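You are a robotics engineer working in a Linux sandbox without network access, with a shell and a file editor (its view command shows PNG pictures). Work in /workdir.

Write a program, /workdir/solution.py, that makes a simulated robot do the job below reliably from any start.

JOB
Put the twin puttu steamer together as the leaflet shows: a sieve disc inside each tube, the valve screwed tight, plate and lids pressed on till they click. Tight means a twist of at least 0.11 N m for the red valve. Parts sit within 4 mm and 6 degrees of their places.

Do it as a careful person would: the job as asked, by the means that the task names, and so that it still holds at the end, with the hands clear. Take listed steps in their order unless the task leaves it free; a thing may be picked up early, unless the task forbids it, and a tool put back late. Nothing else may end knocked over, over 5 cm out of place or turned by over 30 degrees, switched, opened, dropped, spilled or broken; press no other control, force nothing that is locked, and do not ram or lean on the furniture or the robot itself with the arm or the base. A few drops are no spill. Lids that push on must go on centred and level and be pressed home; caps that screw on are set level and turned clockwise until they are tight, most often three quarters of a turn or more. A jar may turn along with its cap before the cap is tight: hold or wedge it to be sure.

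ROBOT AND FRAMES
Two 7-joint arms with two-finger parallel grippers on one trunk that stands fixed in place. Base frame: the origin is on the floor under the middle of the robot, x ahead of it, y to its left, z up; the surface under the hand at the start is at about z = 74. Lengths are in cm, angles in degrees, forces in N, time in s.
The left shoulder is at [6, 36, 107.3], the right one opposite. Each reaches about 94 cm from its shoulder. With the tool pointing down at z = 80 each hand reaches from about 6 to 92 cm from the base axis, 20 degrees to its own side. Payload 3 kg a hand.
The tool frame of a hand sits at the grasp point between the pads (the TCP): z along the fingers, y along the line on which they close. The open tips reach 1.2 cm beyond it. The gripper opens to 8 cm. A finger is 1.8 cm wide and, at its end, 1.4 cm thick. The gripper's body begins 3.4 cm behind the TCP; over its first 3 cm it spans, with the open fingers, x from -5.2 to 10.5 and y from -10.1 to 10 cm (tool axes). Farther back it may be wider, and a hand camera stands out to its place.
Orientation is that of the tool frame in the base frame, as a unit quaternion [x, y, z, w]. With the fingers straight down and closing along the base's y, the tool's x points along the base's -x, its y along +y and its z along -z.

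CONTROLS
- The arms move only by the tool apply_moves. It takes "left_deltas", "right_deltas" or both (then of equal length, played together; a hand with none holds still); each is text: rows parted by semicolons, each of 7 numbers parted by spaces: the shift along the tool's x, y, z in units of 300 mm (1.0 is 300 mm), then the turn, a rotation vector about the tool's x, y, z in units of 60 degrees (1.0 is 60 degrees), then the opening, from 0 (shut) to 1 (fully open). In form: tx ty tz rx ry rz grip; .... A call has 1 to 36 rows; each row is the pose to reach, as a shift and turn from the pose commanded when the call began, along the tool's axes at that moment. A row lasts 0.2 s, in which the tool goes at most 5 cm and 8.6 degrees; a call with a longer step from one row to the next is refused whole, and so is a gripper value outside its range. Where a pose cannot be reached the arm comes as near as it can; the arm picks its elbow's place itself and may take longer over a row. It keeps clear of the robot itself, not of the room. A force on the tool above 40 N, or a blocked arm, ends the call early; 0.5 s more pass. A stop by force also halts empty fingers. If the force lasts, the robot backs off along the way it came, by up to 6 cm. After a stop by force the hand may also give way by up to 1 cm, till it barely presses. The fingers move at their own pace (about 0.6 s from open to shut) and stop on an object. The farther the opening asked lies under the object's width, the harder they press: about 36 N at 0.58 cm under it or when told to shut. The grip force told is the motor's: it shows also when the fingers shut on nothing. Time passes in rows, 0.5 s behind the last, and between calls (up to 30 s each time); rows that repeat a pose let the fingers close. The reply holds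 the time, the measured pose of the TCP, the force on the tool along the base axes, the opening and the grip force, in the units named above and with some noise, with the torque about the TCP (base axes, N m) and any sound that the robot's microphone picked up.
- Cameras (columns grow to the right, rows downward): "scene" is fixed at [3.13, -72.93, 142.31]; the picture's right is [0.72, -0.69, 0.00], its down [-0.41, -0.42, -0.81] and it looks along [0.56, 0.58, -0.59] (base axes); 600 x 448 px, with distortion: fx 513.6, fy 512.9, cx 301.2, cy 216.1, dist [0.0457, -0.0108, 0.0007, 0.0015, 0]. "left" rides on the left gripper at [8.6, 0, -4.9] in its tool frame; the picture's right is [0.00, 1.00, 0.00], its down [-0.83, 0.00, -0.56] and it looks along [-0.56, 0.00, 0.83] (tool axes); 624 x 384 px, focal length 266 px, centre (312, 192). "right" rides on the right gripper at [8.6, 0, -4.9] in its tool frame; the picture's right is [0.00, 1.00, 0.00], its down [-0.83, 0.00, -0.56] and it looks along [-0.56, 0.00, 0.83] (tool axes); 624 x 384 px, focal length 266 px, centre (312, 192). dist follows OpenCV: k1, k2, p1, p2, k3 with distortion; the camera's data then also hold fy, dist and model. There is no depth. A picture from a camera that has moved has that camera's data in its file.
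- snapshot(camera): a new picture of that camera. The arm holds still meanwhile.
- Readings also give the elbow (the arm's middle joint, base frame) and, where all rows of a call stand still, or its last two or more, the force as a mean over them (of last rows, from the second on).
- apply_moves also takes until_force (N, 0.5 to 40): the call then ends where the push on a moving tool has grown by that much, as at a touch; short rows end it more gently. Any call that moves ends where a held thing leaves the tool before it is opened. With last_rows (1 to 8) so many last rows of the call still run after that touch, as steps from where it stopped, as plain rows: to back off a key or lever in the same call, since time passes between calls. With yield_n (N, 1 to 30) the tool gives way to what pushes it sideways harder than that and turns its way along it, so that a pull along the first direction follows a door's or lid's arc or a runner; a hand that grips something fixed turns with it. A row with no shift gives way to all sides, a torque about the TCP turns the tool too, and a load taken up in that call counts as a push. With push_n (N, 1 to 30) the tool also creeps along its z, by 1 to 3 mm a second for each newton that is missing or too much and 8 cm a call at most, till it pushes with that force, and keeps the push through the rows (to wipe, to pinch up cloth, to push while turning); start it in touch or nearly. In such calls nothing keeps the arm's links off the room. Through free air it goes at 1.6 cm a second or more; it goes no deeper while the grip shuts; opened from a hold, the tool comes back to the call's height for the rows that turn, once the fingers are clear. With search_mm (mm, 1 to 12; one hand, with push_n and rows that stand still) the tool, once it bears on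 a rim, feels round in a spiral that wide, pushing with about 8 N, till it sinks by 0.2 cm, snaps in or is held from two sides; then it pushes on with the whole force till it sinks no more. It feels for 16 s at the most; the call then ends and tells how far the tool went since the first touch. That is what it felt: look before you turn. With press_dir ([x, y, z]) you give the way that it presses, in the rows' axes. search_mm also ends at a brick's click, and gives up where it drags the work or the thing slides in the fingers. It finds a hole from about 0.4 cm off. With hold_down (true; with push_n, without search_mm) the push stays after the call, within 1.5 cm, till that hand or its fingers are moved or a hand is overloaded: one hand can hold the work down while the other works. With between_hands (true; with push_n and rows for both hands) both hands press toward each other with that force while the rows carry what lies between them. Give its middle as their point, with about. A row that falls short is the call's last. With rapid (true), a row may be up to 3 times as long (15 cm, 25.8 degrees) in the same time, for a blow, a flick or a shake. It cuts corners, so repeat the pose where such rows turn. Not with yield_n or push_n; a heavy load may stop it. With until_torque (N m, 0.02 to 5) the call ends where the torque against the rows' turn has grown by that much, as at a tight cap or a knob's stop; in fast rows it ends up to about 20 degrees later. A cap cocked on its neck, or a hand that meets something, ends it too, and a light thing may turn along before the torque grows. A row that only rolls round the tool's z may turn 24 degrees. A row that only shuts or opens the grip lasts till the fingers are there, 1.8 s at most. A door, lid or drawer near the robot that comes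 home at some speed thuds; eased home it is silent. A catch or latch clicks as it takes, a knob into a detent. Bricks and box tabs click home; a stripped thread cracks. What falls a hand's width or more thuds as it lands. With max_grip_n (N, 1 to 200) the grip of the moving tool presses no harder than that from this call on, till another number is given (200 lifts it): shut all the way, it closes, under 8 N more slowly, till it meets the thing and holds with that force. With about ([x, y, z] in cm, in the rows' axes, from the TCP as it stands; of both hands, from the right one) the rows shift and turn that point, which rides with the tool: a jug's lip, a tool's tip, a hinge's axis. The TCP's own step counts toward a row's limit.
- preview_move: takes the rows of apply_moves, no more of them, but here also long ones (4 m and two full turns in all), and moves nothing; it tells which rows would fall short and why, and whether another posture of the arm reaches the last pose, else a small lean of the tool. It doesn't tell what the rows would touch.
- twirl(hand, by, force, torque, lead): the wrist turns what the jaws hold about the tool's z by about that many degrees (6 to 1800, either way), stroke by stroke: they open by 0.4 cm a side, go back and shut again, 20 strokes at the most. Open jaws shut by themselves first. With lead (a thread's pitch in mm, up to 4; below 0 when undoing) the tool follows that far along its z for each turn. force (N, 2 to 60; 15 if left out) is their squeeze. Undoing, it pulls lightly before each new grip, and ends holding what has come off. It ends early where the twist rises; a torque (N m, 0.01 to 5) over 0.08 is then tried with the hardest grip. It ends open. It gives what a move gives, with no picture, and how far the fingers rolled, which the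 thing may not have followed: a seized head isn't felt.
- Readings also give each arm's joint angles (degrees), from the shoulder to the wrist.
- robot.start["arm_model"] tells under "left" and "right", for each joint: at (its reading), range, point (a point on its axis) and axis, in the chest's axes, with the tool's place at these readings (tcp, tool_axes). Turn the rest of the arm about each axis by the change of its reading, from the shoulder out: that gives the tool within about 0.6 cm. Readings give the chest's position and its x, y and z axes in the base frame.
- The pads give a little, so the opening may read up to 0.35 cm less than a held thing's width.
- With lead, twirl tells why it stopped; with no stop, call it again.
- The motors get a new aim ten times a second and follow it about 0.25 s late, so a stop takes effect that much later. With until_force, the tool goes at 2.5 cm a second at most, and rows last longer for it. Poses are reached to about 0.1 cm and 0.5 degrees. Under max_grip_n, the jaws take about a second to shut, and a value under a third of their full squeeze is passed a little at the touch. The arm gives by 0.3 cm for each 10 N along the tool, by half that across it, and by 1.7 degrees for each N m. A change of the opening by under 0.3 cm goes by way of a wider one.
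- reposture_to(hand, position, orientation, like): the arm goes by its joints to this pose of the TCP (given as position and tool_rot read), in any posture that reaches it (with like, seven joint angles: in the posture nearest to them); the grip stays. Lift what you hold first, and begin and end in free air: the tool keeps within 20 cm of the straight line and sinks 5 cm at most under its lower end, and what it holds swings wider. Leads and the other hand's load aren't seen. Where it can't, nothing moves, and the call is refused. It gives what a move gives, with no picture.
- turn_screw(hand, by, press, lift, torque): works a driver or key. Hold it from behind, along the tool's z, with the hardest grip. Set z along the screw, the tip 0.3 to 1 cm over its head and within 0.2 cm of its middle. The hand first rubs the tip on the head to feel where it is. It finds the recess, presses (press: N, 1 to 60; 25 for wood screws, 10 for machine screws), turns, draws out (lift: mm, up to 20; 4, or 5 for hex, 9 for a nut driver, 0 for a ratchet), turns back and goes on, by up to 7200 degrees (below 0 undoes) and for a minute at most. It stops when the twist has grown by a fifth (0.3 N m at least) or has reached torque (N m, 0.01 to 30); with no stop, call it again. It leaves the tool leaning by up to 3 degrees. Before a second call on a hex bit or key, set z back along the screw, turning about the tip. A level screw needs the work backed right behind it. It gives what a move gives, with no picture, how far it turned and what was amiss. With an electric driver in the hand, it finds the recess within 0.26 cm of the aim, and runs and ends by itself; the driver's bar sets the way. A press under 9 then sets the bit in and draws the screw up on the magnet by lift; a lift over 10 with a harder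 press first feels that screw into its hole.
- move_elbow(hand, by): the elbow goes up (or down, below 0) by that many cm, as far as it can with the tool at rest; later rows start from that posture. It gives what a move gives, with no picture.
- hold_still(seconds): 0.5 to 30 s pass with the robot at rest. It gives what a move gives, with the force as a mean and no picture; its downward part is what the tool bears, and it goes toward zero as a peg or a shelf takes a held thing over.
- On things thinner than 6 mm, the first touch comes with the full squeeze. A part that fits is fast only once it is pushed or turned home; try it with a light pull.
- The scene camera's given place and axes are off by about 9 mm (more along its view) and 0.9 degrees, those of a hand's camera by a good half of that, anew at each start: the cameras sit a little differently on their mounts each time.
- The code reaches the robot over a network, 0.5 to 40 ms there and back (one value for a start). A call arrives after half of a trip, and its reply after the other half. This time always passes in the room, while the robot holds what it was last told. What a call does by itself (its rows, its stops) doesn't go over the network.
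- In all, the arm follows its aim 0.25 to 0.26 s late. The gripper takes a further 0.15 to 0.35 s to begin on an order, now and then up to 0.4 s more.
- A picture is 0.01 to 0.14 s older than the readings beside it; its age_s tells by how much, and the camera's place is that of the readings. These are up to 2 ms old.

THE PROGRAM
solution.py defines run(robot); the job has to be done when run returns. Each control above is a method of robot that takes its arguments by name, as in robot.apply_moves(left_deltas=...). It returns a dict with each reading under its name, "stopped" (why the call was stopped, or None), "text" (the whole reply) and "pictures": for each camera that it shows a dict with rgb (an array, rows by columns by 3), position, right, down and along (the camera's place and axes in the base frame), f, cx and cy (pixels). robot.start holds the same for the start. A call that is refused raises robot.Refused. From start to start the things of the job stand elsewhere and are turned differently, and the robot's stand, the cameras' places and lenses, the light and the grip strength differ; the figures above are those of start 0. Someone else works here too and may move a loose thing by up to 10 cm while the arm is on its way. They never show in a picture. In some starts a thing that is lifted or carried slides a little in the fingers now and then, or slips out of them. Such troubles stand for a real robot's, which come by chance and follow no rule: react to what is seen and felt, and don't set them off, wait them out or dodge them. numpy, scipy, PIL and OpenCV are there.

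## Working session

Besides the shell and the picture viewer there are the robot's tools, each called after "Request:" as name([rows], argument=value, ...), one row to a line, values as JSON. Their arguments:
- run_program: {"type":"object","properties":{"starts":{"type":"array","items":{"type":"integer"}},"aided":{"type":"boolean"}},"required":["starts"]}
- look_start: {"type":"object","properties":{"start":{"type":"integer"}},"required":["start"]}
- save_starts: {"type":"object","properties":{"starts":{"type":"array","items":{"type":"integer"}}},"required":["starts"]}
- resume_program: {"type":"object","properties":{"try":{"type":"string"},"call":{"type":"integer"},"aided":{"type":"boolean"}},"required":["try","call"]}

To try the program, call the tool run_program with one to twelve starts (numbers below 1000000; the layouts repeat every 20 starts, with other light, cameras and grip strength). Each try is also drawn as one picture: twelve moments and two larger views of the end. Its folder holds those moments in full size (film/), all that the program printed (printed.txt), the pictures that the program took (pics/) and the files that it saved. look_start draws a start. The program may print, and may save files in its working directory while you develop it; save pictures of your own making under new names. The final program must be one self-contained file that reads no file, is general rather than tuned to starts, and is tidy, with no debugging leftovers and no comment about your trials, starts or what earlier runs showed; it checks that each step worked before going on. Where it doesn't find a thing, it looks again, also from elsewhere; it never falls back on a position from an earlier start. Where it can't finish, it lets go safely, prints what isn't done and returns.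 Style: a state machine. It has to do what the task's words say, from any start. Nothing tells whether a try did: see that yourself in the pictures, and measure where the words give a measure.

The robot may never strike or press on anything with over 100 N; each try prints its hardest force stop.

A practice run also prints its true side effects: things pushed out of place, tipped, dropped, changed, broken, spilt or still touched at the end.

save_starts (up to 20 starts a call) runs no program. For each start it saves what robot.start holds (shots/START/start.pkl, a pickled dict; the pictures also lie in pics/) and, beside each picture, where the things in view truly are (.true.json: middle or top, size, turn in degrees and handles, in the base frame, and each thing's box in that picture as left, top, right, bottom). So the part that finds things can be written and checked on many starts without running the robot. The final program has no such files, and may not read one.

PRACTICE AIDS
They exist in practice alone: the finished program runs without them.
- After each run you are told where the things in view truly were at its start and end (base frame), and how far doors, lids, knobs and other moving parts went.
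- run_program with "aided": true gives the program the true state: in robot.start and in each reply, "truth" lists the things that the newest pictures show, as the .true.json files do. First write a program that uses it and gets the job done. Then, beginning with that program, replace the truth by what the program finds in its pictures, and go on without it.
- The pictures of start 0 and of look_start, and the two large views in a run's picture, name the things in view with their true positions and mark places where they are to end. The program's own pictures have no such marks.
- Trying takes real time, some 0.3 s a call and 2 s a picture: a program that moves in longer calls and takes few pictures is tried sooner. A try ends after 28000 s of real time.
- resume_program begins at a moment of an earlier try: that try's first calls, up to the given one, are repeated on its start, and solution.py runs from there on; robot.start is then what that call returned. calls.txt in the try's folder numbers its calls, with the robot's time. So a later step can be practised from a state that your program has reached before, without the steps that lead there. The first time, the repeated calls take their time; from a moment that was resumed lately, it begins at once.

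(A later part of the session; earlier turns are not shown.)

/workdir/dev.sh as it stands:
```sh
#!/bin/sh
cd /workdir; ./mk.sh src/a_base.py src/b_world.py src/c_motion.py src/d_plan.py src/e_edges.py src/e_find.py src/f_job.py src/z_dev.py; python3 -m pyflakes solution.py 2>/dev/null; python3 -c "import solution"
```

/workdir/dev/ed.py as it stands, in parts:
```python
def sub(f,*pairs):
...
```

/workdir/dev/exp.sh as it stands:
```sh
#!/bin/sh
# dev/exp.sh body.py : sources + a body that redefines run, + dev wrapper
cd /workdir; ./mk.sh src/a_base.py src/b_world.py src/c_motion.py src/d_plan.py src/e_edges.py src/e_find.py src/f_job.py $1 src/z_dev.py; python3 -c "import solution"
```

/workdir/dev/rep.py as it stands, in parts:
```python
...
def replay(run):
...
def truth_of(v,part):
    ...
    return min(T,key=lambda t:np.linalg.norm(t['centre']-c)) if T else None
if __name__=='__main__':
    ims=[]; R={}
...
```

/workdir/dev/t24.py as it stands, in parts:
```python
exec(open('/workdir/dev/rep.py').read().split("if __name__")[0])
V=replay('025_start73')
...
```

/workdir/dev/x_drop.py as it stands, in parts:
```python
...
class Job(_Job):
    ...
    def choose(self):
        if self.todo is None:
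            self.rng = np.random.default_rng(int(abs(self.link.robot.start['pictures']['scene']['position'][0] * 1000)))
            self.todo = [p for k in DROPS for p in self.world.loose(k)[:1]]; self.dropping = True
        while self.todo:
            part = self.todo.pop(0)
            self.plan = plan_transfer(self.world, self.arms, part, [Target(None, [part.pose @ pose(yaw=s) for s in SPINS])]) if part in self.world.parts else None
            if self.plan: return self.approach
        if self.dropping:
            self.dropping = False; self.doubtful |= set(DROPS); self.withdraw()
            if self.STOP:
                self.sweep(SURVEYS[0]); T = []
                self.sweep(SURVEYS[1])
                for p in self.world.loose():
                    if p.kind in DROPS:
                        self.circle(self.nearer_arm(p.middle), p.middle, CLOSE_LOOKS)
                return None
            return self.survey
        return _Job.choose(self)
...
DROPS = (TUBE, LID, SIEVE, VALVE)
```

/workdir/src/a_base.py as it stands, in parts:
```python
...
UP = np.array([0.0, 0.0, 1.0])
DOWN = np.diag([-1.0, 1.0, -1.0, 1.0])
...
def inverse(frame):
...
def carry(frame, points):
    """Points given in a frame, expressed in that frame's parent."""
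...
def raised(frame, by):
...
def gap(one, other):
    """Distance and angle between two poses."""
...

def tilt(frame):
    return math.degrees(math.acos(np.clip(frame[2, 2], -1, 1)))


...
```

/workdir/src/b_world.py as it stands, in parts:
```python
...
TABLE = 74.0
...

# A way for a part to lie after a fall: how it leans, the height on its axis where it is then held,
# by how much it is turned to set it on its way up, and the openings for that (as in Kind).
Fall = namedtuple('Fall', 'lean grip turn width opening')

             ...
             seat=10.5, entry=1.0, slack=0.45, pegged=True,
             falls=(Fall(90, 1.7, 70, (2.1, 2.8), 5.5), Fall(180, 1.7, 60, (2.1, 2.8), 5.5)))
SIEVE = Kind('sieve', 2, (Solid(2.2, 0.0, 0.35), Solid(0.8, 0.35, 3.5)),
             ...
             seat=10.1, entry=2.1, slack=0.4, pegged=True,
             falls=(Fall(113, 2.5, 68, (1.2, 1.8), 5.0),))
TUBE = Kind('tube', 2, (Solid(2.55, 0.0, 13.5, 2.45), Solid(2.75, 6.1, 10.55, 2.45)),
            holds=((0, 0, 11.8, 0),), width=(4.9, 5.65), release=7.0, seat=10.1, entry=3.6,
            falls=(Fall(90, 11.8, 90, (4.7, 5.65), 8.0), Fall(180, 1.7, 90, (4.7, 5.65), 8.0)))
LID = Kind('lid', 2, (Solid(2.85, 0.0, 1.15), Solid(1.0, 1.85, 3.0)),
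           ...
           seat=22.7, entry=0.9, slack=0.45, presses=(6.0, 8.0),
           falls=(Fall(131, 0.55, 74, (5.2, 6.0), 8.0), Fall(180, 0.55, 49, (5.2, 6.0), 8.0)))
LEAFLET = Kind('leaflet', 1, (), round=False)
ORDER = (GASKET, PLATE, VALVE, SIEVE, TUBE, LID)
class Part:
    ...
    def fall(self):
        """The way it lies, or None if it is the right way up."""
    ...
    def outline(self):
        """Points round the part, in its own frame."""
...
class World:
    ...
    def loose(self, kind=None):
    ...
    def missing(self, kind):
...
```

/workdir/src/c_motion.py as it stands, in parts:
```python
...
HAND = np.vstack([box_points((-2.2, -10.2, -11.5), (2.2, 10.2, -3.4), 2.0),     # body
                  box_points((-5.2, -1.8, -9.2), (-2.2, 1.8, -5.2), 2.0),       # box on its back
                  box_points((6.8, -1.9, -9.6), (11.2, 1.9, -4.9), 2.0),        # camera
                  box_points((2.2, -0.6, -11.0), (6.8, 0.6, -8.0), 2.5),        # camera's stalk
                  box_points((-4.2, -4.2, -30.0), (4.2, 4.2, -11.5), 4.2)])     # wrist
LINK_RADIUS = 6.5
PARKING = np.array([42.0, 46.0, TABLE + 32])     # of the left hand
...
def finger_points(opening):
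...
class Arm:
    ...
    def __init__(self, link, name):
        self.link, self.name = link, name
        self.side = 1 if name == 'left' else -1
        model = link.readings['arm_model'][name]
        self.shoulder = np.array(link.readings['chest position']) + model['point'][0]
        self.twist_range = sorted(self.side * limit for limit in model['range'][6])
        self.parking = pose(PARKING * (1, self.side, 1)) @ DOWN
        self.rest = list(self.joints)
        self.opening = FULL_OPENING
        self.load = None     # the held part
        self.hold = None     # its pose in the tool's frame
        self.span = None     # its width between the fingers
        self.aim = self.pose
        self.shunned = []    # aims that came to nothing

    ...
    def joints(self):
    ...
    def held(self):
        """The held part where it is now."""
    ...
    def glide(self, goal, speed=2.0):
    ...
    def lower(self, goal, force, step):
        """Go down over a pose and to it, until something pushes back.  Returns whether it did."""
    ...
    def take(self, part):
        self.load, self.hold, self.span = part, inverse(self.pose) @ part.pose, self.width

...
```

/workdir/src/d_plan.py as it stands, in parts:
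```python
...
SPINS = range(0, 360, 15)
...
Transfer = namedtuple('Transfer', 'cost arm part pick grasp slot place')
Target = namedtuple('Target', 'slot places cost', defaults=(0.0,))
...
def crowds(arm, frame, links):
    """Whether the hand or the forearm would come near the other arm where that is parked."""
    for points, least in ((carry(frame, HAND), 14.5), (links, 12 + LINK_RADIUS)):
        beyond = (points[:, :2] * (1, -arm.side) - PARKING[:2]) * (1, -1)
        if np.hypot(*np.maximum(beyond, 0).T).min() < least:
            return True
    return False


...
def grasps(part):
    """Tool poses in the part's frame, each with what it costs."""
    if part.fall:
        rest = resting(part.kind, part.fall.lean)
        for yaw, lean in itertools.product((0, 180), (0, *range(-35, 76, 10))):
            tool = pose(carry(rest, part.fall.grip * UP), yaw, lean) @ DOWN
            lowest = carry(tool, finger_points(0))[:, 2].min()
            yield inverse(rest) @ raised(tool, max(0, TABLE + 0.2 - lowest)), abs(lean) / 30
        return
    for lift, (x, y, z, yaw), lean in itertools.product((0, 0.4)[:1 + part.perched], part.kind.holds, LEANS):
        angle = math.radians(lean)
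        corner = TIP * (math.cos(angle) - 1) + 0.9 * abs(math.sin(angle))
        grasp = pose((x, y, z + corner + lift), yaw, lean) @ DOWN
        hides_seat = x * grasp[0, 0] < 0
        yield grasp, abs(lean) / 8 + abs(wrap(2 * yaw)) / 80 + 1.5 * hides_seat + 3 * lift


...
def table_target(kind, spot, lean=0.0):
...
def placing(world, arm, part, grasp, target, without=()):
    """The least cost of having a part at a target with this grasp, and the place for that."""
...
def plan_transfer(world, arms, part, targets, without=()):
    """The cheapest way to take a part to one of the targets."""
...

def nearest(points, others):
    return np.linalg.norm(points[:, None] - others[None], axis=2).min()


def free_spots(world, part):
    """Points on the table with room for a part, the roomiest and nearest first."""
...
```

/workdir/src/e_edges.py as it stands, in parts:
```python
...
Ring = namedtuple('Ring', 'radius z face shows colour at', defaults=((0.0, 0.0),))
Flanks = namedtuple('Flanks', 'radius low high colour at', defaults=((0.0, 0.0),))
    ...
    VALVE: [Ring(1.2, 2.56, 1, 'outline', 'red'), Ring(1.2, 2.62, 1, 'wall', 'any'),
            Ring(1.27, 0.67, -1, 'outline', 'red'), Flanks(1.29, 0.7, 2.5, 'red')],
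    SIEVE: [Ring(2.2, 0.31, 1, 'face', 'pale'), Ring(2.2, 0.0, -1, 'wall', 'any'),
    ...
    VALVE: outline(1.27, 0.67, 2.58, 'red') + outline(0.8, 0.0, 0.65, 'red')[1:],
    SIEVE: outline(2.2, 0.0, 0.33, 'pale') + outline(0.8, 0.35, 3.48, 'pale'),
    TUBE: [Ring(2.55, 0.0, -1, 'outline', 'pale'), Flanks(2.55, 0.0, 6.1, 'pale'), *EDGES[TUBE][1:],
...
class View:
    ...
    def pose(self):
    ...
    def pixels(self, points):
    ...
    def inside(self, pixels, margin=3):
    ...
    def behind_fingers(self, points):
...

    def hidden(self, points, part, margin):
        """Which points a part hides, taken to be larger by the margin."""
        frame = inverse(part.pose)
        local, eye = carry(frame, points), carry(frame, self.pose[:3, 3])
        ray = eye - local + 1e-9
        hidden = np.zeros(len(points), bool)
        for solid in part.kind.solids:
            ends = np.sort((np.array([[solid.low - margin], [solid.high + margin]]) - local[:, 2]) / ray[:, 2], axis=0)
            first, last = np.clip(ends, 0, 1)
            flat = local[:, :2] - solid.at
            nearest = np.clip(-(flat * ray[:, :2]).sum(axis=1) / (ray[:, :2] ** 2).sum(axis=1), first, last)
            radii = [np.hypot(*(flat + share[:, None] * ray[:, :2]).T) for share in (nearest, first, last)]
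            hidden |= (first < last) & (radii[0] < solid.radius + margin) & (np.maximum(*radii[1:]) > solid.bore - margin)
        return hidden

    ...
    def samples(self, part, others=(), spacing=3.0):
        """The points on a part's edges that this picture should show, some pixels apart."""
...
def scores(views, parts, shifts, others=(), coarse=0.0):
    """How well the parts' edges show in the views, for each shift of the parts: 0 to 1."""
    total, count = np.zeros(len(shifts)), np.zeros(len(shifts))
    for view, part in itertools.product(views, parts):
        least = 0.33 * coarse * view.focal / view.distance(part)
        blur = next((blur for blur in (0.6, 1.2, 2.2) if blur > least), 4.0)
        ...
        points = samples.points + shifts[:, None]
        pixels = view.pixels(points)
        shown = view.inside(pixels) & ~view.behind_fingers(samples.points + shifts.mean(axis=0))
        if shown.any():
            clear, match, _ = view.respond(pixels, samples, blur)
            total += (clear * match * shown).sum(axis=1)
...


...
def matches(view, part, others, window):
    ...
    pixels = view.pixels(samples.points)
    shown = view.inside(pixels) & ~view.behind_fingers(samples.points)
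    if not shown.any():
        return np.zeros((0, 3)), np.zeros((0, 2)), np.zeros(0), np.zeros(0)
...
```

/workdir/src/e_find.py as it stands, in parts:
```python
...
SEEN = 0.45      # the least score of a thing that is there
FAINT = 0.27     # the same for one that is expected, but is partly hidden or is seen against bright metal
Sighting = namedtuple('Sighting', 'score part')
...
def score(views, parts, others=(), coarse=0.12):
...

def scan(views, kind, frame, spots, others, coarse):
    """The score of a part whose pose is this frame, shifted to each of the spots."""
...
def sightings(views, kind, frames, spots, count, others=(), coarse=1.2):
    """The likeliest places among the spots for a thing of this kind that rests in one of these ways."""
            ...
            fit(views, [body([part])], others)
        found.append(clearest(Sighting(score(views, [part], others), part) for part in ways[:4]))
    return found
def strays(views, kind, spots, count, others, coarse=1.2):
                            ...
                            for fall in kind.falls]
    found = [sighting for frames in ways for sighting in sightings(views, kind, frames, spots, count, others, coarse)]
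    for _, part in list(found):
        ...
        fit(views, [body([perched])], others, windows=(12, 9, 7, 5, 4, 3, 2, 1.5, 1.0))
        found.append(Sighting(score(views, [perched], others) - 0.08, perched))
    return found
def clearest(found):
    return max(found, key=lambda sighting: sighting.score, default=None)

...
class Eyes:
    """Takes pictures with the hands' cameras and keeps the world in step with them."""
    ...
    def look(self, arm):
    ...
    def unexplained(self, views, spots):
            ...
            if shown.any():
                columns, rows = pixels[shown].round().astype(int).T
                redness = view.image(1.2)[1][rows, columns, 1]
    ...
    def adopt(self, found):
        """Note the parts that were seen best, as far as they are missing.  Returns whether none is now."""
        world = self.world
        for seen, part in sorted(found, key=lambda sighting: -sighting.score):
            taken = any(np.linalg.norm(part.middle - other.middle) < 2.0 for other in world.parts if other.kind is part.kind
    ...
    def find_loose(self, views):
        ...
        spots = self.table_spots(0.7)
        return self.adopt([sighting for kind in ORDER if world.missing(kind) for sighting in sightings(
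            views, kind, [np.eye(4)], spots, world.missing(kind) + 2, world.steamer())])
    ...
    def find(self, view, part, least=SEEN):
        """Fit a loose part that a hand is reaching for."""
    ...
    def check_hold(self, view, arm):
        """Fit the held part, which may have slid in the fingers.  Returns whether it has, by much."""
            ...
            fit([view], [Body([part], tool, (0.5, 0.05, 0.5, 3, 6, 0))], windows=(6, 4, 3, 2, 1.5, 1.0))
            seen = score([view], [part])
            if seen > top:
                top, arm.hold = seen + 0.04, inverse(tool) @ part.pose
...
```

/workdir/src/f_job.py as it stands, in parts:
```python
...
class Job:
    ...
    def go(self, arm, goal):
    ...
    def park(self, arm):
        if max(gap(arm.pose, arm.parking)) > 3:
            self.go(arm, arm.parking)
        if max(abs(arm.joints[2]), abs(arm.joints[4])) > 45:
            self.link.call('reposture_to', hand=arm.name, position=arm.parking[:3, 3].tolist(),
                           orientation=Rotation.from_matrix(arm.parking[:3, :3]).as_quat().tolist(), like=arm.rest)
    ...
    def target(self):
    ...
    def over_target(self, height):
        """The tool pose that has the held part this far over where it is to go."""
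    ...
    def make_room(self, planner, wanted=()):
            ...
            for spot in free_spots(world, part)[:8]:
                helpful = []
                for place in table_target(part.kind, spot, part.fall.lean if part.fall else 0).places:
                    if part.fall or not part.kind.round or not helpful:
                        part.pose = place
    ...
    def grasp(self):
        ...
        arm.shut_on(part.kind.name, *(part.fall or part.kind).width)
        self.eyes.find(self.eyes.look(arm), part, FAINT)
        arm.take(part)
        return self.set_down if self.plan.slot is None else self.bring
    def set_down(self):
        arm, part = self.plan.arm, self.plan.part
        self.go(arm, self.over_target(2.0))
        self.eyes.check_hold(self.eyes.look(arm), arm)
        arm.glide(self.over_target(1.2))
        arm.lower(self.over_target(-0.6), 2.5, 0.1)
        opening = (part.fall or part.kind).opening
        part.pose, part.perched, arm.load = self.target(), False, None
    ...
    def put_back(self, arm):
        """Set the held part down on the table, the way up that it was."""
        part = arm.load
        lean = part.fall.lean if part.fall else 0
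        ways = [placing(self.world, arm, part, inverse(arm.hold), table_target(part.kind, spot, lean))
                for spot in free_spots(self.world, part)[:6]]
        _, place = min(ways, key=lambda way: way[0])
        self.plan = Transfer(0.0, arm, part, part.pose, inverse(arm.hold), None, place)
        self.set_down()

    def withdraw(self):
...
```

View /workdir/view/m.png

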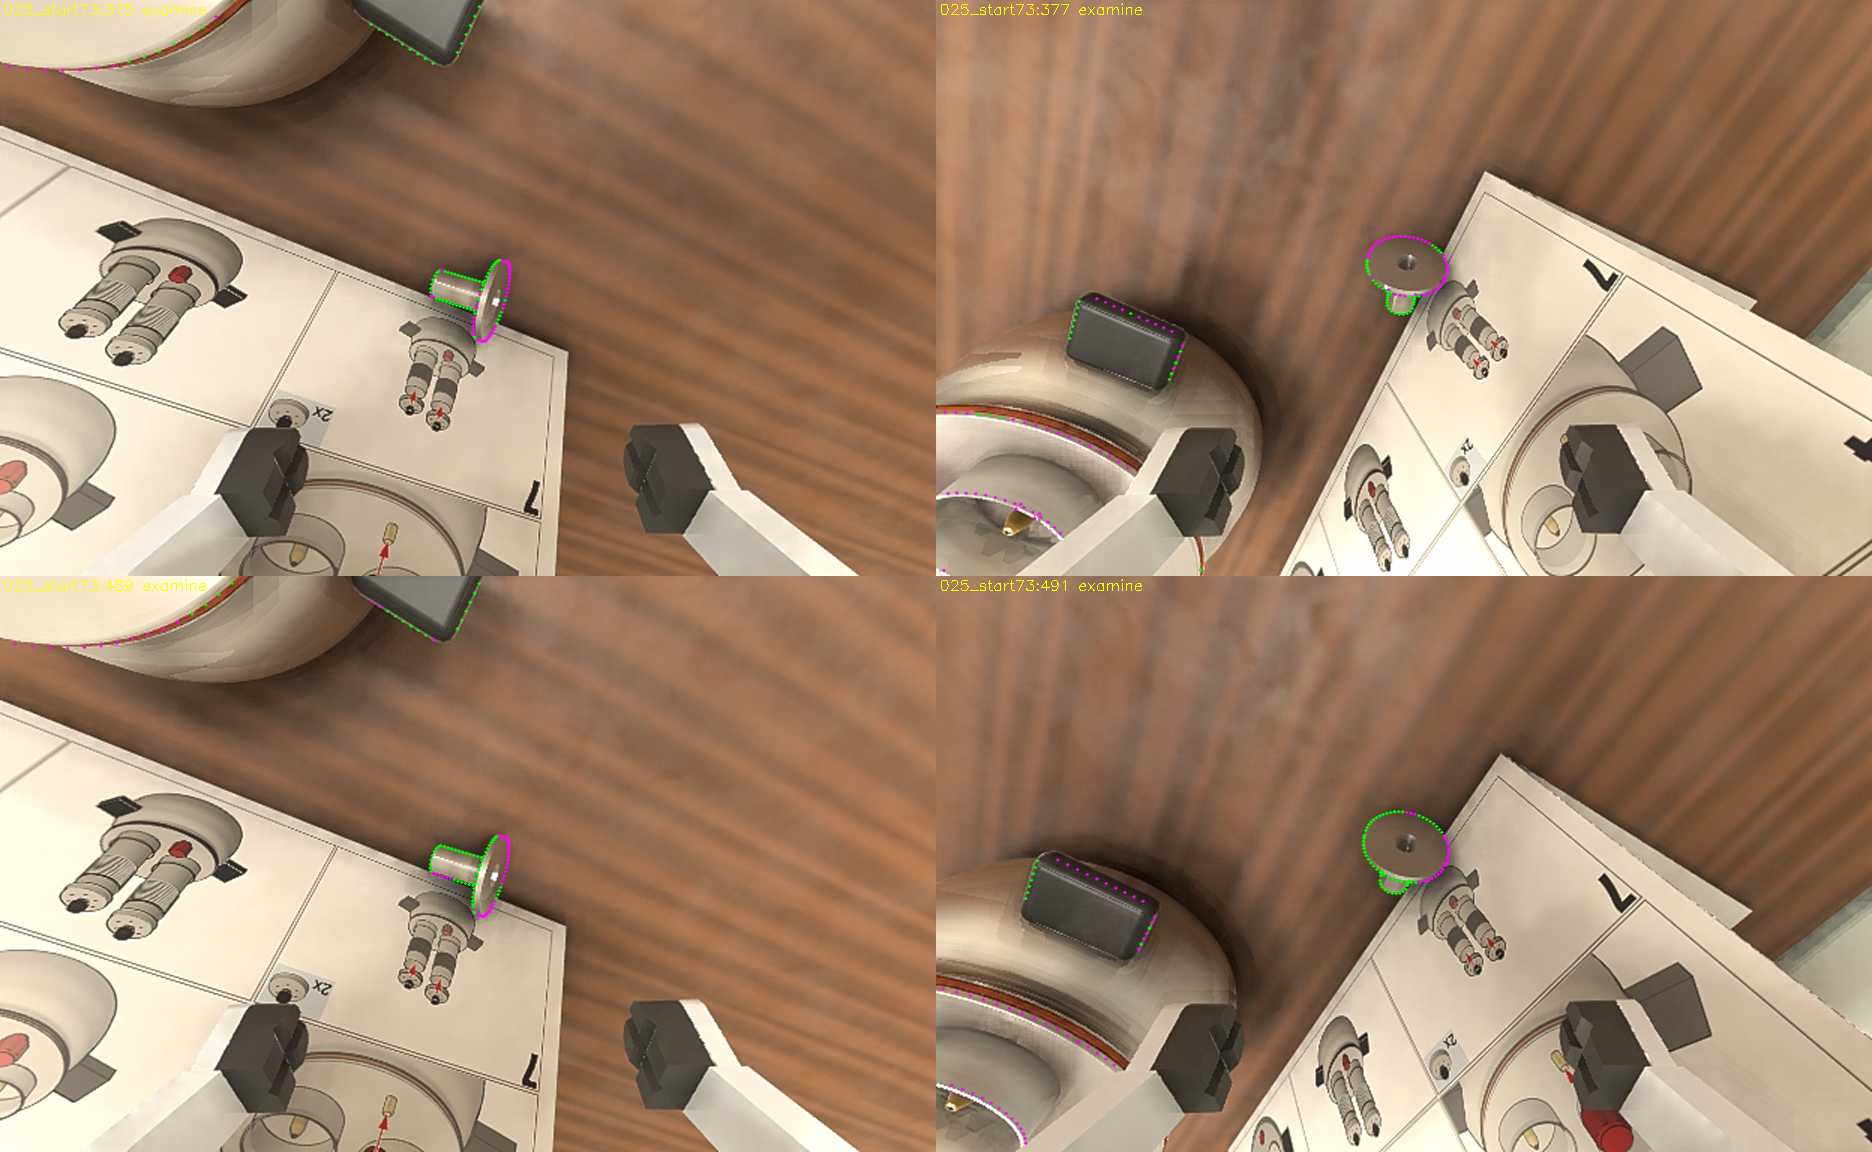

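```bash
cd /workdir; cp -r src src_025; cat dev/ed.py; python3 - <<'E'
exec(open('dev/ed.py').read())
sub('src/b_world.py',
("""# A way for a part to lie after a fall: how it leans, the height on its axis where it is then held,
# by how much it is turned to set it on its way up, and the openings for that (as in Kind).
Fall = namedtuple('Fall', 'lean grip turn width opening')""",
"""# A way for a part to lie after a fall: how it leans, by how much it is turned to set it on its way up,
# where it may be held for that (height on its axis, yaw from across it) and the openings (as in Kind).
Fall = namedtuple('Fall', 'lean turn holds width opening')"""),
("falls=(Fall(90, 1.7, 70, (2.1, 2.8), 5.5), Fall(180, 1.7, 60, (2.1, 2.8), 5.5)))",
 "falls=(Fall(90, 70, ((1.7, 0), (1.3, 90)), (2.1, 2.8), 5.5),\n                    Fall(180, 60, ((1.7, 0),), (2.1, 2.8), 5.5)))"),
("falls=(Fall(113, 2.5, 68, (1.2, 1.8), 5.0),))","falls=(Fall(113, 68, ((2.5, 0), (1.5, 90)), (1.2, 4.6), 6.0),))"),
("falls=(Fall(90, 11.8, 90, (4.7, 5.65), 8.0), Fall(180, 1.7, 90, (4.7, 5.65), 8.0)))",
 "falls=(Fall(90, 90, ((11.8, 0), (8.3, 0), (3.0, 0)), (4.7, 5.65), 8.0),\n                   Fall(180, 90, ((1.7, 0),), (4.7, 5.65), 8.0)))"),
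("falls=(Fall(131, 0.55, 74, (5.2, 6.0), 8.0), Fall(180, 0.55, 49, (5.2, 6.0), 8.0)))",
 "falls=(Fall(131, 74, ((0.55, 0),), (5.2, 6.0), 8.0), Fall(180, 49, ((0.55, 0),), (5.2, 6.0), 8.0)))"))
sub('src/d_plan.py',
("""        for yaw, lean in itertools.product((0, 180), (0, *range(-35, 76, 10))):
            tool = pose(carry(rest, part.fall.grip * UP), yaw, lean) @ DOWN
            lowest = carry(tool, finger_points(0))[:, 2].min()
            yield inverse(rest) @ raised(tool, max(0, TABLE + 0.2 - lowest)), abs(lean) / 30""",
"""        for rank, (z, yaw) in enumerate(part.fall.holds):
            for flip, lean in itertools.product((0, 180), (0, *range(-35, 76, 10))):
                tool = pose(carry(rest, z * UP), yaw + flip, lean) @ DOWN
                lowest = carry(tool, finger_points(0))[:, 2].min()
                yield inverse(rest) @ raised(tool, max(0, TABLE + 0.2 - lowest)), abs(lean) / 30 + 2 * rank"""),
("""    for points, least in ((carry(frame, HAND), 14.5), (links, 12 + LINK_RADIUS)):
        beyond = (points[:, :2] * (1, -arm.side) - PARKING[:2]) * (1, -1)
        if np.hypot(*np.maximum(beyond, 0).T).min() < least:
            return True
    return False
""","""    parked = np.linspace(arm.shoulder[:2], arm.parking[:2, 3], 8) * (1, -1)
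    return nearest(carry(frame, HAND)[:, :2], parked) < 14.5 or nearest(links[:, :2], parked) < 12 + LINK_RADIUS
"""),
("""def nearest(points, others):
    return np.linalg.norm(points[:, None] - others[None], axis=2).min()


""",""))
sub('src/a_base.py',("def tilt(frame):","""def nearest(points, others):
    return np.linalg.norm(points[:, None] - others[None], axis=2).min()


def tilt(frame):"""))
sub('src/e_edges.py',
("Ring(1.27, 0.67, -1, 'outline', 'red'), Flanks(1.29, 0.7, 2.5, 'red')],","Ring(1.27, 0.67, -1, 'outline', 'red'), Flanks(1.29, 0.7, 2.5, 'red'), Ring(0.8, 0.0, -1, 'outline', 'red')],"),
("SIEVE: outline(2.2, 0.0, 0.33, 'pale') +","SIEVE: outline(2.2, 0.0, 0.33, 'any') +"),
("""    def hidden(self, points, part, margin):""","""    def shows(self, points):
        return self.inside(self.pixels(points)) & ~self.behind_fingers(points)

    def hidden(self, points, part, margin):"""),
("""    shown = view.inside(pixels) & ~view.behind_fingers(samples.points)
    if not shown.any():""","""    shown = view.shows(samples.points)
    if not shown.any():"""))
sub('src/e_find.py',
("""def scan(views""","""def sighting(views, part, others):
    \"\"\"A part with its score, which counts for less where no picture holds most of the part.\"\"\"
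    share = max(view.shows(view.samples(part).points).mean() for view in views)
    return Sighting(score(views, [part], others) * min(share / 0.6, 1), part)


def scan(views"""),
("found.append(clearest(Sighting(score(views, [part], others), part) for part in ways[:4]))","found.append(clearest(sighting(views, part, others) for part in ways[:4]))"),
("found = [sighting for frames in ways for sighting in sightings(","found = [seen for frames in ways for seen in sightings("),
("found.append(Sighting(score(views, [perched], others) - 0.08, perched))","found.append(Sighting(sighting(views, perched, others).score - 0.08, perched))"),
("return max(found, key=lambda sighting: sighting.score, default=None)","return max(found, key=lambda seen: seen.score, default=None)"),
("sorted(found, key=lambda sighting: -sighting.score)","sorted(found, key=lambda seen: -seen.score)"),
("return self.adopt([sighting for kind in ORDER if world.missing(kind) for sighting in sightings(","return self.adopt([seen for kind in ORDER if world.missing(kind) for seen in sightings("),
("""            pixels = view.pixels(points)
            shown = view.inside(pixels) & ~view.behind_fingers(points)
""","""            shown = view.shows(points)
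"""),
("columns, rows = pixels[shown].round().astype(int).T","columns, rows = view.pixels(points[shown]).round().astype(int).T"),
("""            seen = score([view], [part])
            if seen > top:""","""            seen = score([view], [part]) - 0.01 * gap(before.pose, part.pose)[1]
            if seen > top:"""))
sub('src/f_job.py',
("""        if max(gap(arm.pose, arm.parking)) > 3:
            self.go(arm, arm.parking)
        if max(abs(arm.joints[2]), abs(arm.joints[4])) > 45:
""","""        \"\"\"Take a hand out of the way, and untwist the arm there; go by the joints if it is hemmed in.\"\"\"
        if max(gap(arm.pose, arm.parking)) > 3:
            with suppress(OutOfReach):
                self.go(arm, arm.parking)
        if max(abs(arm.joints[2]), abs(arm.joints[4])) > 45 or max(gap(arm.pose, arm.parking)) > 5:
"""),
("""                helpful = []
                for place in table_target(part.kind, spot, part.fall.lean if part.fall else 0).places:
""","""                helpful, target = [], table_target(part.kind, spot, part.fall.lean if part.fall else 0)
                for place in target.places if plan_transfer(world, self.arms, part, [target]) else ():
"""),
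("""        self.eyes.find(self.eyes.look(arm), part, FAINT)
        arm.take(part)""","""        if not part.fall:
            self.eyes.find(self.eyes.look(arm), part, FAINT)
        arm.take(part)"""),
("""        self.go(arm, self.over_target(2.0))
        self.eyes.check_hold(self.eyes.look(arm), arm)
        arm.glide(self.over_target(1.2))
        arm.lower(self.over_target(-0.6), 2.5, 0.1)
""","""        self.go(arm, self.over_target(2.6))
        if not part.fall:
            self.eyes.check_hold(self.eyes.look(arm), arm)
            arm.glide(self.over_target(1.6))
        arm.lower(self.over_target(-0.8), 2.5, 0.1)
"""),
("""        \"\"\"Set the held part down on the table, the way up that it was.\"\"\"
        part = arm.load
        lean = part.fall.lean if part.fall else 0
        ways = [placing(self.world, arm, part, inverse(arm.hold), table_target(part.kind, spot, lean))
                for spot in free_spots(self.world, part)[:6]]
        _, place = min(ways, key=lambda way: way[0])
        self.plan = Transfer(0.0, arm, part, part.pose, inverse(arm.hold), None, place)
        self.set_down()
""","""        \"\"\"Set the held part down on the table, the way up that it was; failing that, where it was taken.\"\"\"
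        part, grasp = arm.load, inverse(arm.hold)
        lean = part.fall.lean if part.fall else 0
        cost, place = min((placing(self.world, arm, part, grasp, table_target(part.kind, spot, lean))
                           for spot in free_spots(self.world, part)[:6]), key=lambda way: way[0])
        if cost == math.inf:
            place = arm.taken @ arm.hold
        self.plan = Transfer(0.0, arm, part, part.pose, grasp, None, place)
        self.set_down()
"""))
sub('src/c_motion.py',
("""        self.span = None     # its width between the fingers
""","""        self.span = None     # its width between the fingers
        self.taken = None    # the tool's pose when it took the part
"""),
("self.load, self.hold, self.span = part, inverse(self.pose) @ part.pose, self.width","self.load, self.hold, self.span, self.taken = part, inverse(self.pose) @ part.pose, self.width, self.pose"))
E
./dev.sh; (python3 dev/t22.py 025_start67:408 | tail -1 &  python3 dev/t22.py 025_start73:551 | tail -1; wait)
```

```text
def sub(f,*pairs):
    s=open(f).read()
    for a,b in pairs:
        assert a in s,(f,a)
        s=s.replace(a,b)
    open(f,'w').write(s)
def between(f,a,b,new):
    s=open(f).read(); i=s.index(a); j=s.index(b,i) if b else len(s); open(f,'w').write(s[:i]+new+s[j:])
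['FAIL found no way to do the next step'] 1.3437623977661133
['ASIDE t:r -5 c3.5 (11s)', 'ASIDE t:r -0 c2.7', 't:l -0 c0.4', 'l:r -0 c0.1', 'FAIL found no way to do the next step'] 14.119702100753784
```

```bash
cd /workdir; (python3 dev/tplan.py 0 1 2 3 4 5 6 7 8 9 > /tmp/p1.txt 2>&1 & python3 dev/tplan.py 10 11 12 13 14 15 16 17 18 19 > /tmp/p2.txt 2>&1; wait); cat /tmp/p1.txt /tmp/p2.txt | cut -c1-230
```

```text
0 9 True 5.2s g:r -0 c0.3 | p:l -0 c5.3 | v:l -0 c0.2 | H:l lean-28 c3.7 | s:l -0 c0.1 | s:l -0 c0.2 | t:r -0 c0.1 | t:r -0 c0.5 | l:r -0 c0.1 | l:r -0 c0.1
1 9 True 7.9s g:r -0 c0.1 | p:r -0 c4.2 | v:l -12 c4.4 | H:l lean-28 c3.5 | s:l -0 c0.1 | s:r -0 c0.2 | t:r -0 c0.1 | t:r -0 c0.5 | l:r -0 c0.1 | l:r 12 c3.4
2 9 True 7.1s g:r -0 c0.1 | p:l -0 c7.9 | v:l -0 c1.3 | H:l lean-28 c6.3 | s:l -0 c0.1 | s:r -0 c0.4 | t:r -0 c0.1 | t:r -0 c0.2 | l:r -0 c0.1 | l:r -0 c0.1
3 9 True 9.0s g:r -0 c4.1 | p:l -0 c4.6 | v:l -0 c1.0 | H:r lean-28 c3.8 | s:l -0 c0.1 | s:l -12 c1.9 | t:r -12 c1.6 | t:r 24 c10.2 | l:l -0 c0.6 | l:r -12 c2.0
4 9 True 9.1s g:r -0 c0.2 | p:l -0 c7.6 | v:l -0 c0.1 | H:l lean-28 c6.3 | s:l -0 c2.3 | s:l -12 c3.9 | t:r -0 c0.0 | t:r -0 c0.5 | l:r -0 c0.1 | l:r -0 c0.1
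5 9 True 7.3s g:r -0 c0.3 | p:l -0 c5.3 | v:l -0 c0.2 | H:l lean-35 c4.3 | s:l -12 c2.7 | s:r -0 c3.9 | t:r -0 c0.1 | t:r -12 c3.4 | l:r -0 c0.1 | l:r -0 c1.3
6 9 True 10.9s g:r -0 c0.5 | p:r -0 c6.4 | v:l -0 c1.7 | H:l lean-35 c5.7 | s:l -0 c0.6 | s:l -12 c3.3 | t:r -0 c0.1 | t:r -0 c0.7 | l:r -0 c0.1 | l:r 12 c3.4
7 9 True 9.0s g:r -0 c0.2 | p:l -0 c6.6 | v:l -0 c1.3 | H:l lean-22 c5.2 | s:l -0 c0.1 | s:l -0 c2.5 | t:r -0 c0.1 | t:r -0 c0.7 | l:r -0 c0.1 | l:r -0 c0.3
8 9 True 6.4s g:r -0 c0.4 | p:l -0 c4.5 | v:l -0 c0.1 | H:l lean-28 c3.7 | s:l -0 c0.4 | s:l -0 c0.3 | t:r -0 c0.1 | t:r -0 c0.7 | l:r -0 c0.1 | l:r -0 c0.1
9 9 True 13.5s g:r -0 c0.1 | p:l -0 c12.7 | v:l -0 c0.1 | ASIDE t:l -0 c0.1 | H:l lean-28 c6.0 | s:l -0 c0.1 | s:l -12 c3.3 | t:r -0 c0.1 | t:l -0 c0.4 | l:r -0 c0.1 | l:r 12 c2.1
10 9 True 8.5s g:r -0 c0.2 | p:l -0 c5.1 | v:l 12 c2.9 | H:l lean-35 c4.5 | s:l -0 c1.7 | s:l -12 c3.6 | t:r -0 c0.0 | t:r -0 c0.7 | l:r -0 c0.0 | l:r 12 c1.9
11 9 False 6.1s g:r -0 c0.1 | p:l -0 c5.1 | v:l -0 c0.2 | H:l lean-22 c4.5 | s:l -12 c1.9 | s:l -12 c4.4 | t:l -0 c0.1 | t:r -0 c0.6 | l:r -0 c0.1 | l:r -0 c0.2
12 9 True 6.6s g:r -0 c0.1 | p:l -0 c6.1 | v:l -0 c0.2 | H:l lean-35 c4.9 | s:r -0 c0.1 | s:l -12 c2.0 | t:r -0 c0.1 | t:l -0 c1.0 | l:r -0 c0.1 | l:r -0 c1.0
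13 9 True 7.1s g:r -0 c0.1 | p:l -0 c6.3 | v:l -24 c7.2 | H:l lean-35 c5.3 | s:l -0 c0.1 | s:l -0 c1.3 | t:l -0 c0.1 | t:r -0 c0.7 | l:r -0 c0.1 | l:r -0 c0.5
14 9 True 5.7s g:r -0 c0.1 | p:l -0 c5.8 | v:l -0 c0.2 | H:r lean-28 c4.9 | s:l -0 c0.1 | s:r -0 c0.4 | t:r -0 c0.1 | t:l -0 c0.4 | l:r -0 c0.1 | l:r -0 c0.2
15 9 True 6.4s g:r -0 c0.1 | p:l -0 c6.4 | v:l -0 c0.7 | H:l lean-28 c4.9 | s:l -0 c0.0 | s:l -0 c0.2 | t:l -0 c0.1 | t:r -0 c0.7 | l:r -0 c0.1 | l:r -0 c0.2
16 9 True 8.7s g:r -0 c0.1 | p:r -0 c5.0 | v:l -0 c0.8 | H:l lean-28 c4.4 | s:l -0 c0.1 | s:l 12 c3.2 | t:r -0 c0.0 | t:r -0 c0.5 | l:r -0 c0.0 | l:r -0 c0.1
17 9 True 7.0s g:r -0 c0.1 | p:l 12 c8.5 | v:l -0 c0.2 | H:l lean-35 c4.8 | s:l -0 c0.2 | s:l -0 c1.3 | t:r -0 c0.1 | t:l -0 c1.7 | l:r -0 c0.1 | l:r -0 c0.1
18 9 True 7.0s g:r -0 c0.2 | p:l -0 c5.9 | v:l -0 c0.0 | H:l lean-28 c5.2 | s:l -0 c0.3 | s:l -0 c0.3 | t:r -0 c0.1 | t:r -0 c1.0 | l:r -0 c0.0 | l:r -0 c0.4
19 9 True 7.6s g:r -0 c1.2 | p:l -0 c5.9 | v:l -0 c0.1 | H:r lean-28 c4.5 | s:l -0 c0.1 | s:l -0 c0.3 | t:r -0 c0.1 | t:r -12 c1.9 | l:l -0 c0.1 | l:r -0 c0.1
```

```bash
cd /workdir; cat > dev/t25.py <<'E'
exec(open('/workdir/dev/rep.py').read().split("if __name__")[0])
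import glob,io,contextlib,collections
class A: pass
R=collections.defaultdict(list)
for run in sys.argv[1:]:
    try: V=replay(run)
    except Exception as ex: print(run,'skip',repr(ex)[:50]); continue
    for v in V:
        if not v.held or v.state not in('bring','seat') or v.held.fall: continue
        t=truth_of(v,v.held)
        if not t: continue
        a=A(); a.pose=v.arm_pose; a.hold=v.hold.copy(); a.load=v.held; a.held=lambda: Part(a.load.kind,a.pose@a.hold)
        e0=v.held.middle-t['centre']; s0=score([v],[v.held])
        with contextlib.redirect_stdout(io.StringIO()): Eyes.check_hold(None,v,a)
        p=a.held(); e1=p.middle-t['centre']; R[p.kind.name].append((np.hypot(*e0[:2]),np.hypot(*e1[:2]),abs(tilt(v.held.pose)-t['tilt']),abs(tilt(p.pose)-t['tilt']),s0))
        if gap(p.pose,v.held.pose)[1]>2.5 or abs(tilt(p.pose)-t['tilt'])>2.5 or np.linalg.norm(e1)>.3: print(run,v.index,p.kind.name,'%.2f>%.2f'%(s0,score([v],[p])),np.round(e0,2),np.round(e1,2),'tilt %.1f > %.1f true %d'%(tilt(v.held.pose),tilt(p.pose),t['tilt']))
for k,r in R.items(): print(k,len(r),np.round(np.mean(r,0),2))
E
python3 dev/t25.py $(ls runs | grep -E "^0(18|19|25)")
```

```text
018_start48 43 gasket 0.34>0.79 [-0.03  0.01  0.52] [-0.07 -0.12  0.01] tilt 0.5 > 4.7 true 5
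018_start49 299 lid 0.62>0.62 [ 0.04 -0.14 -0.1 ] [ 0.04 -0.14 -0.1 ] tilt 0.1 > 0.1 true 3
019_start58 200 sieve 0.52>0.64 [-0.24  0.2   0.42] [-0.   -0.02 -0.04] tilt 0.3 > 5.9 true 8
025_start62 240 valve 0.53>0.53 [-0.08  0.07  0.04] [-0.08  0.07  0.04] tilt 0.2 > 0.2 true 20
025_start64 414 sieve 0.29>0.39 [ 0.01 -0.04 -0.03] [ 0.25 -0.05 -0.27] tilt 0.3 > 4.4 true 0
025_start64 416 sieve 0.40>0.40 [ 0.24  0.03 -0.29] [ 0.24  0.03 -0.29] tilt 0.1 > 0.1 true 4
025_start67 158 gasket 0.19>0.82 [0.06 0.23 0.67] [ 0.04  0.09 -0.02] tilt 0.3 > 5.1 true 5
gasket 42 [0.08 0.08 0.91 0.35 0.67]
plate 42 [0.08 0.08 0.27 0.32 0.56]
valve 67 [0.08 0.08 0.7  0.7  0.62]
sieve 73 [0.08 0.08 0.47 0.52 0.49]
tube 64 [0.09 0.07 0.52 0.32 0.64]
lid 52 [0.07 0.07 0.42 0.51 0.5 ]
```

```bash
cd /workdir; python3 - <<'E'
exec(open('dev/ed.py').read())
sub('src/e_find.py',
("""            seen = score([view], [part]) - 0.01 * gap(before.pose, part.pose)[1]
            if seen > top:
                top, arm.hold = seen + 0.04, inverse(tool) @ part.pose""",
"""            seen, doubt = score([view], [part]), 0.01 * gap(before.pose, part.pose)[1]
            if seen >= SEEN and seen - doubt > top:
                top, arm.hold = seen - doubt + 0.04, inverse(tool) @ part.pose"""))
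sub('dev/x_drop.py',
("self.todo = [p for k in DROPS for p in self.world.loose(k)[:1]]; self.dropping = True",
 "self.drops = [DROPS[i] for i in sorted(self.rng.choice(4, 2, replace=False, p=(.35, .2, .35, .1)))]; self.todo = [p for k in self.drops for p in self.world.loose(k)[:1]]; self.dropping = True"),
("self.doubtful |= set(DROPS)","self.doubtful |= set(self.drops)"),
("            self.plan = plan_transfer(self.world, self.arms, part, [Target(None, [part.pose @ pose(yaw=s) for s in SPINS])]) if part in self.world.parts else None",
 "            part = next((p for p in self.world.loose(part.kind) if not p.fall), None)\n            self.plan = part and plan_transfer(self.world, self.arms, part, [Target(None, [part.pose @ pose(yaw=s) for s in SPINS])])"))
E
python3 dev/t25.py $(ls runs | grep -E "^0(19|25)") | tail -12; dev/exp.sh dev/x_drop.py
```

```text
019_start58 200 sieve 0.52>0.64 [-0.24  0.2   0.42] [-0.   -0.02 -0.04] tilt 0.3 > 5.9 true 8
025_start62 240 valve 0.53>0.53 [-0.08  0.07  0.04] [-0.08  0.07  0.04] tilt 0.2 > 0.2 true 20
025_start64 416 sieve 0.40>0.40 [ 0.24  0.03 -0.29] [ 0.24  0.03 -0.29] tilt 0.1 > 0.1 true 4
025_start67 158 gasket 0.19>0.82 [0.06 0.23 0.67] [ 0.04  0.09 -0.02] tilt 0.3 > 5.1 true 5
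gasket 20 [0.08 0.07 0.91 0.31 0.66]
plate 20 [0.07 0.07 0.28 0.24 0.56]
valve 46 [0.07 0.07 0.89 0.9  0.6 ]
sieve 37 [0.07 0.06 0.59 0.49 0.49]
tube 24 [0.06 0.07 0.25 0.33 0.64]
lid 20 [0.04 0.05 0.39 0.47 0.5 ]
```

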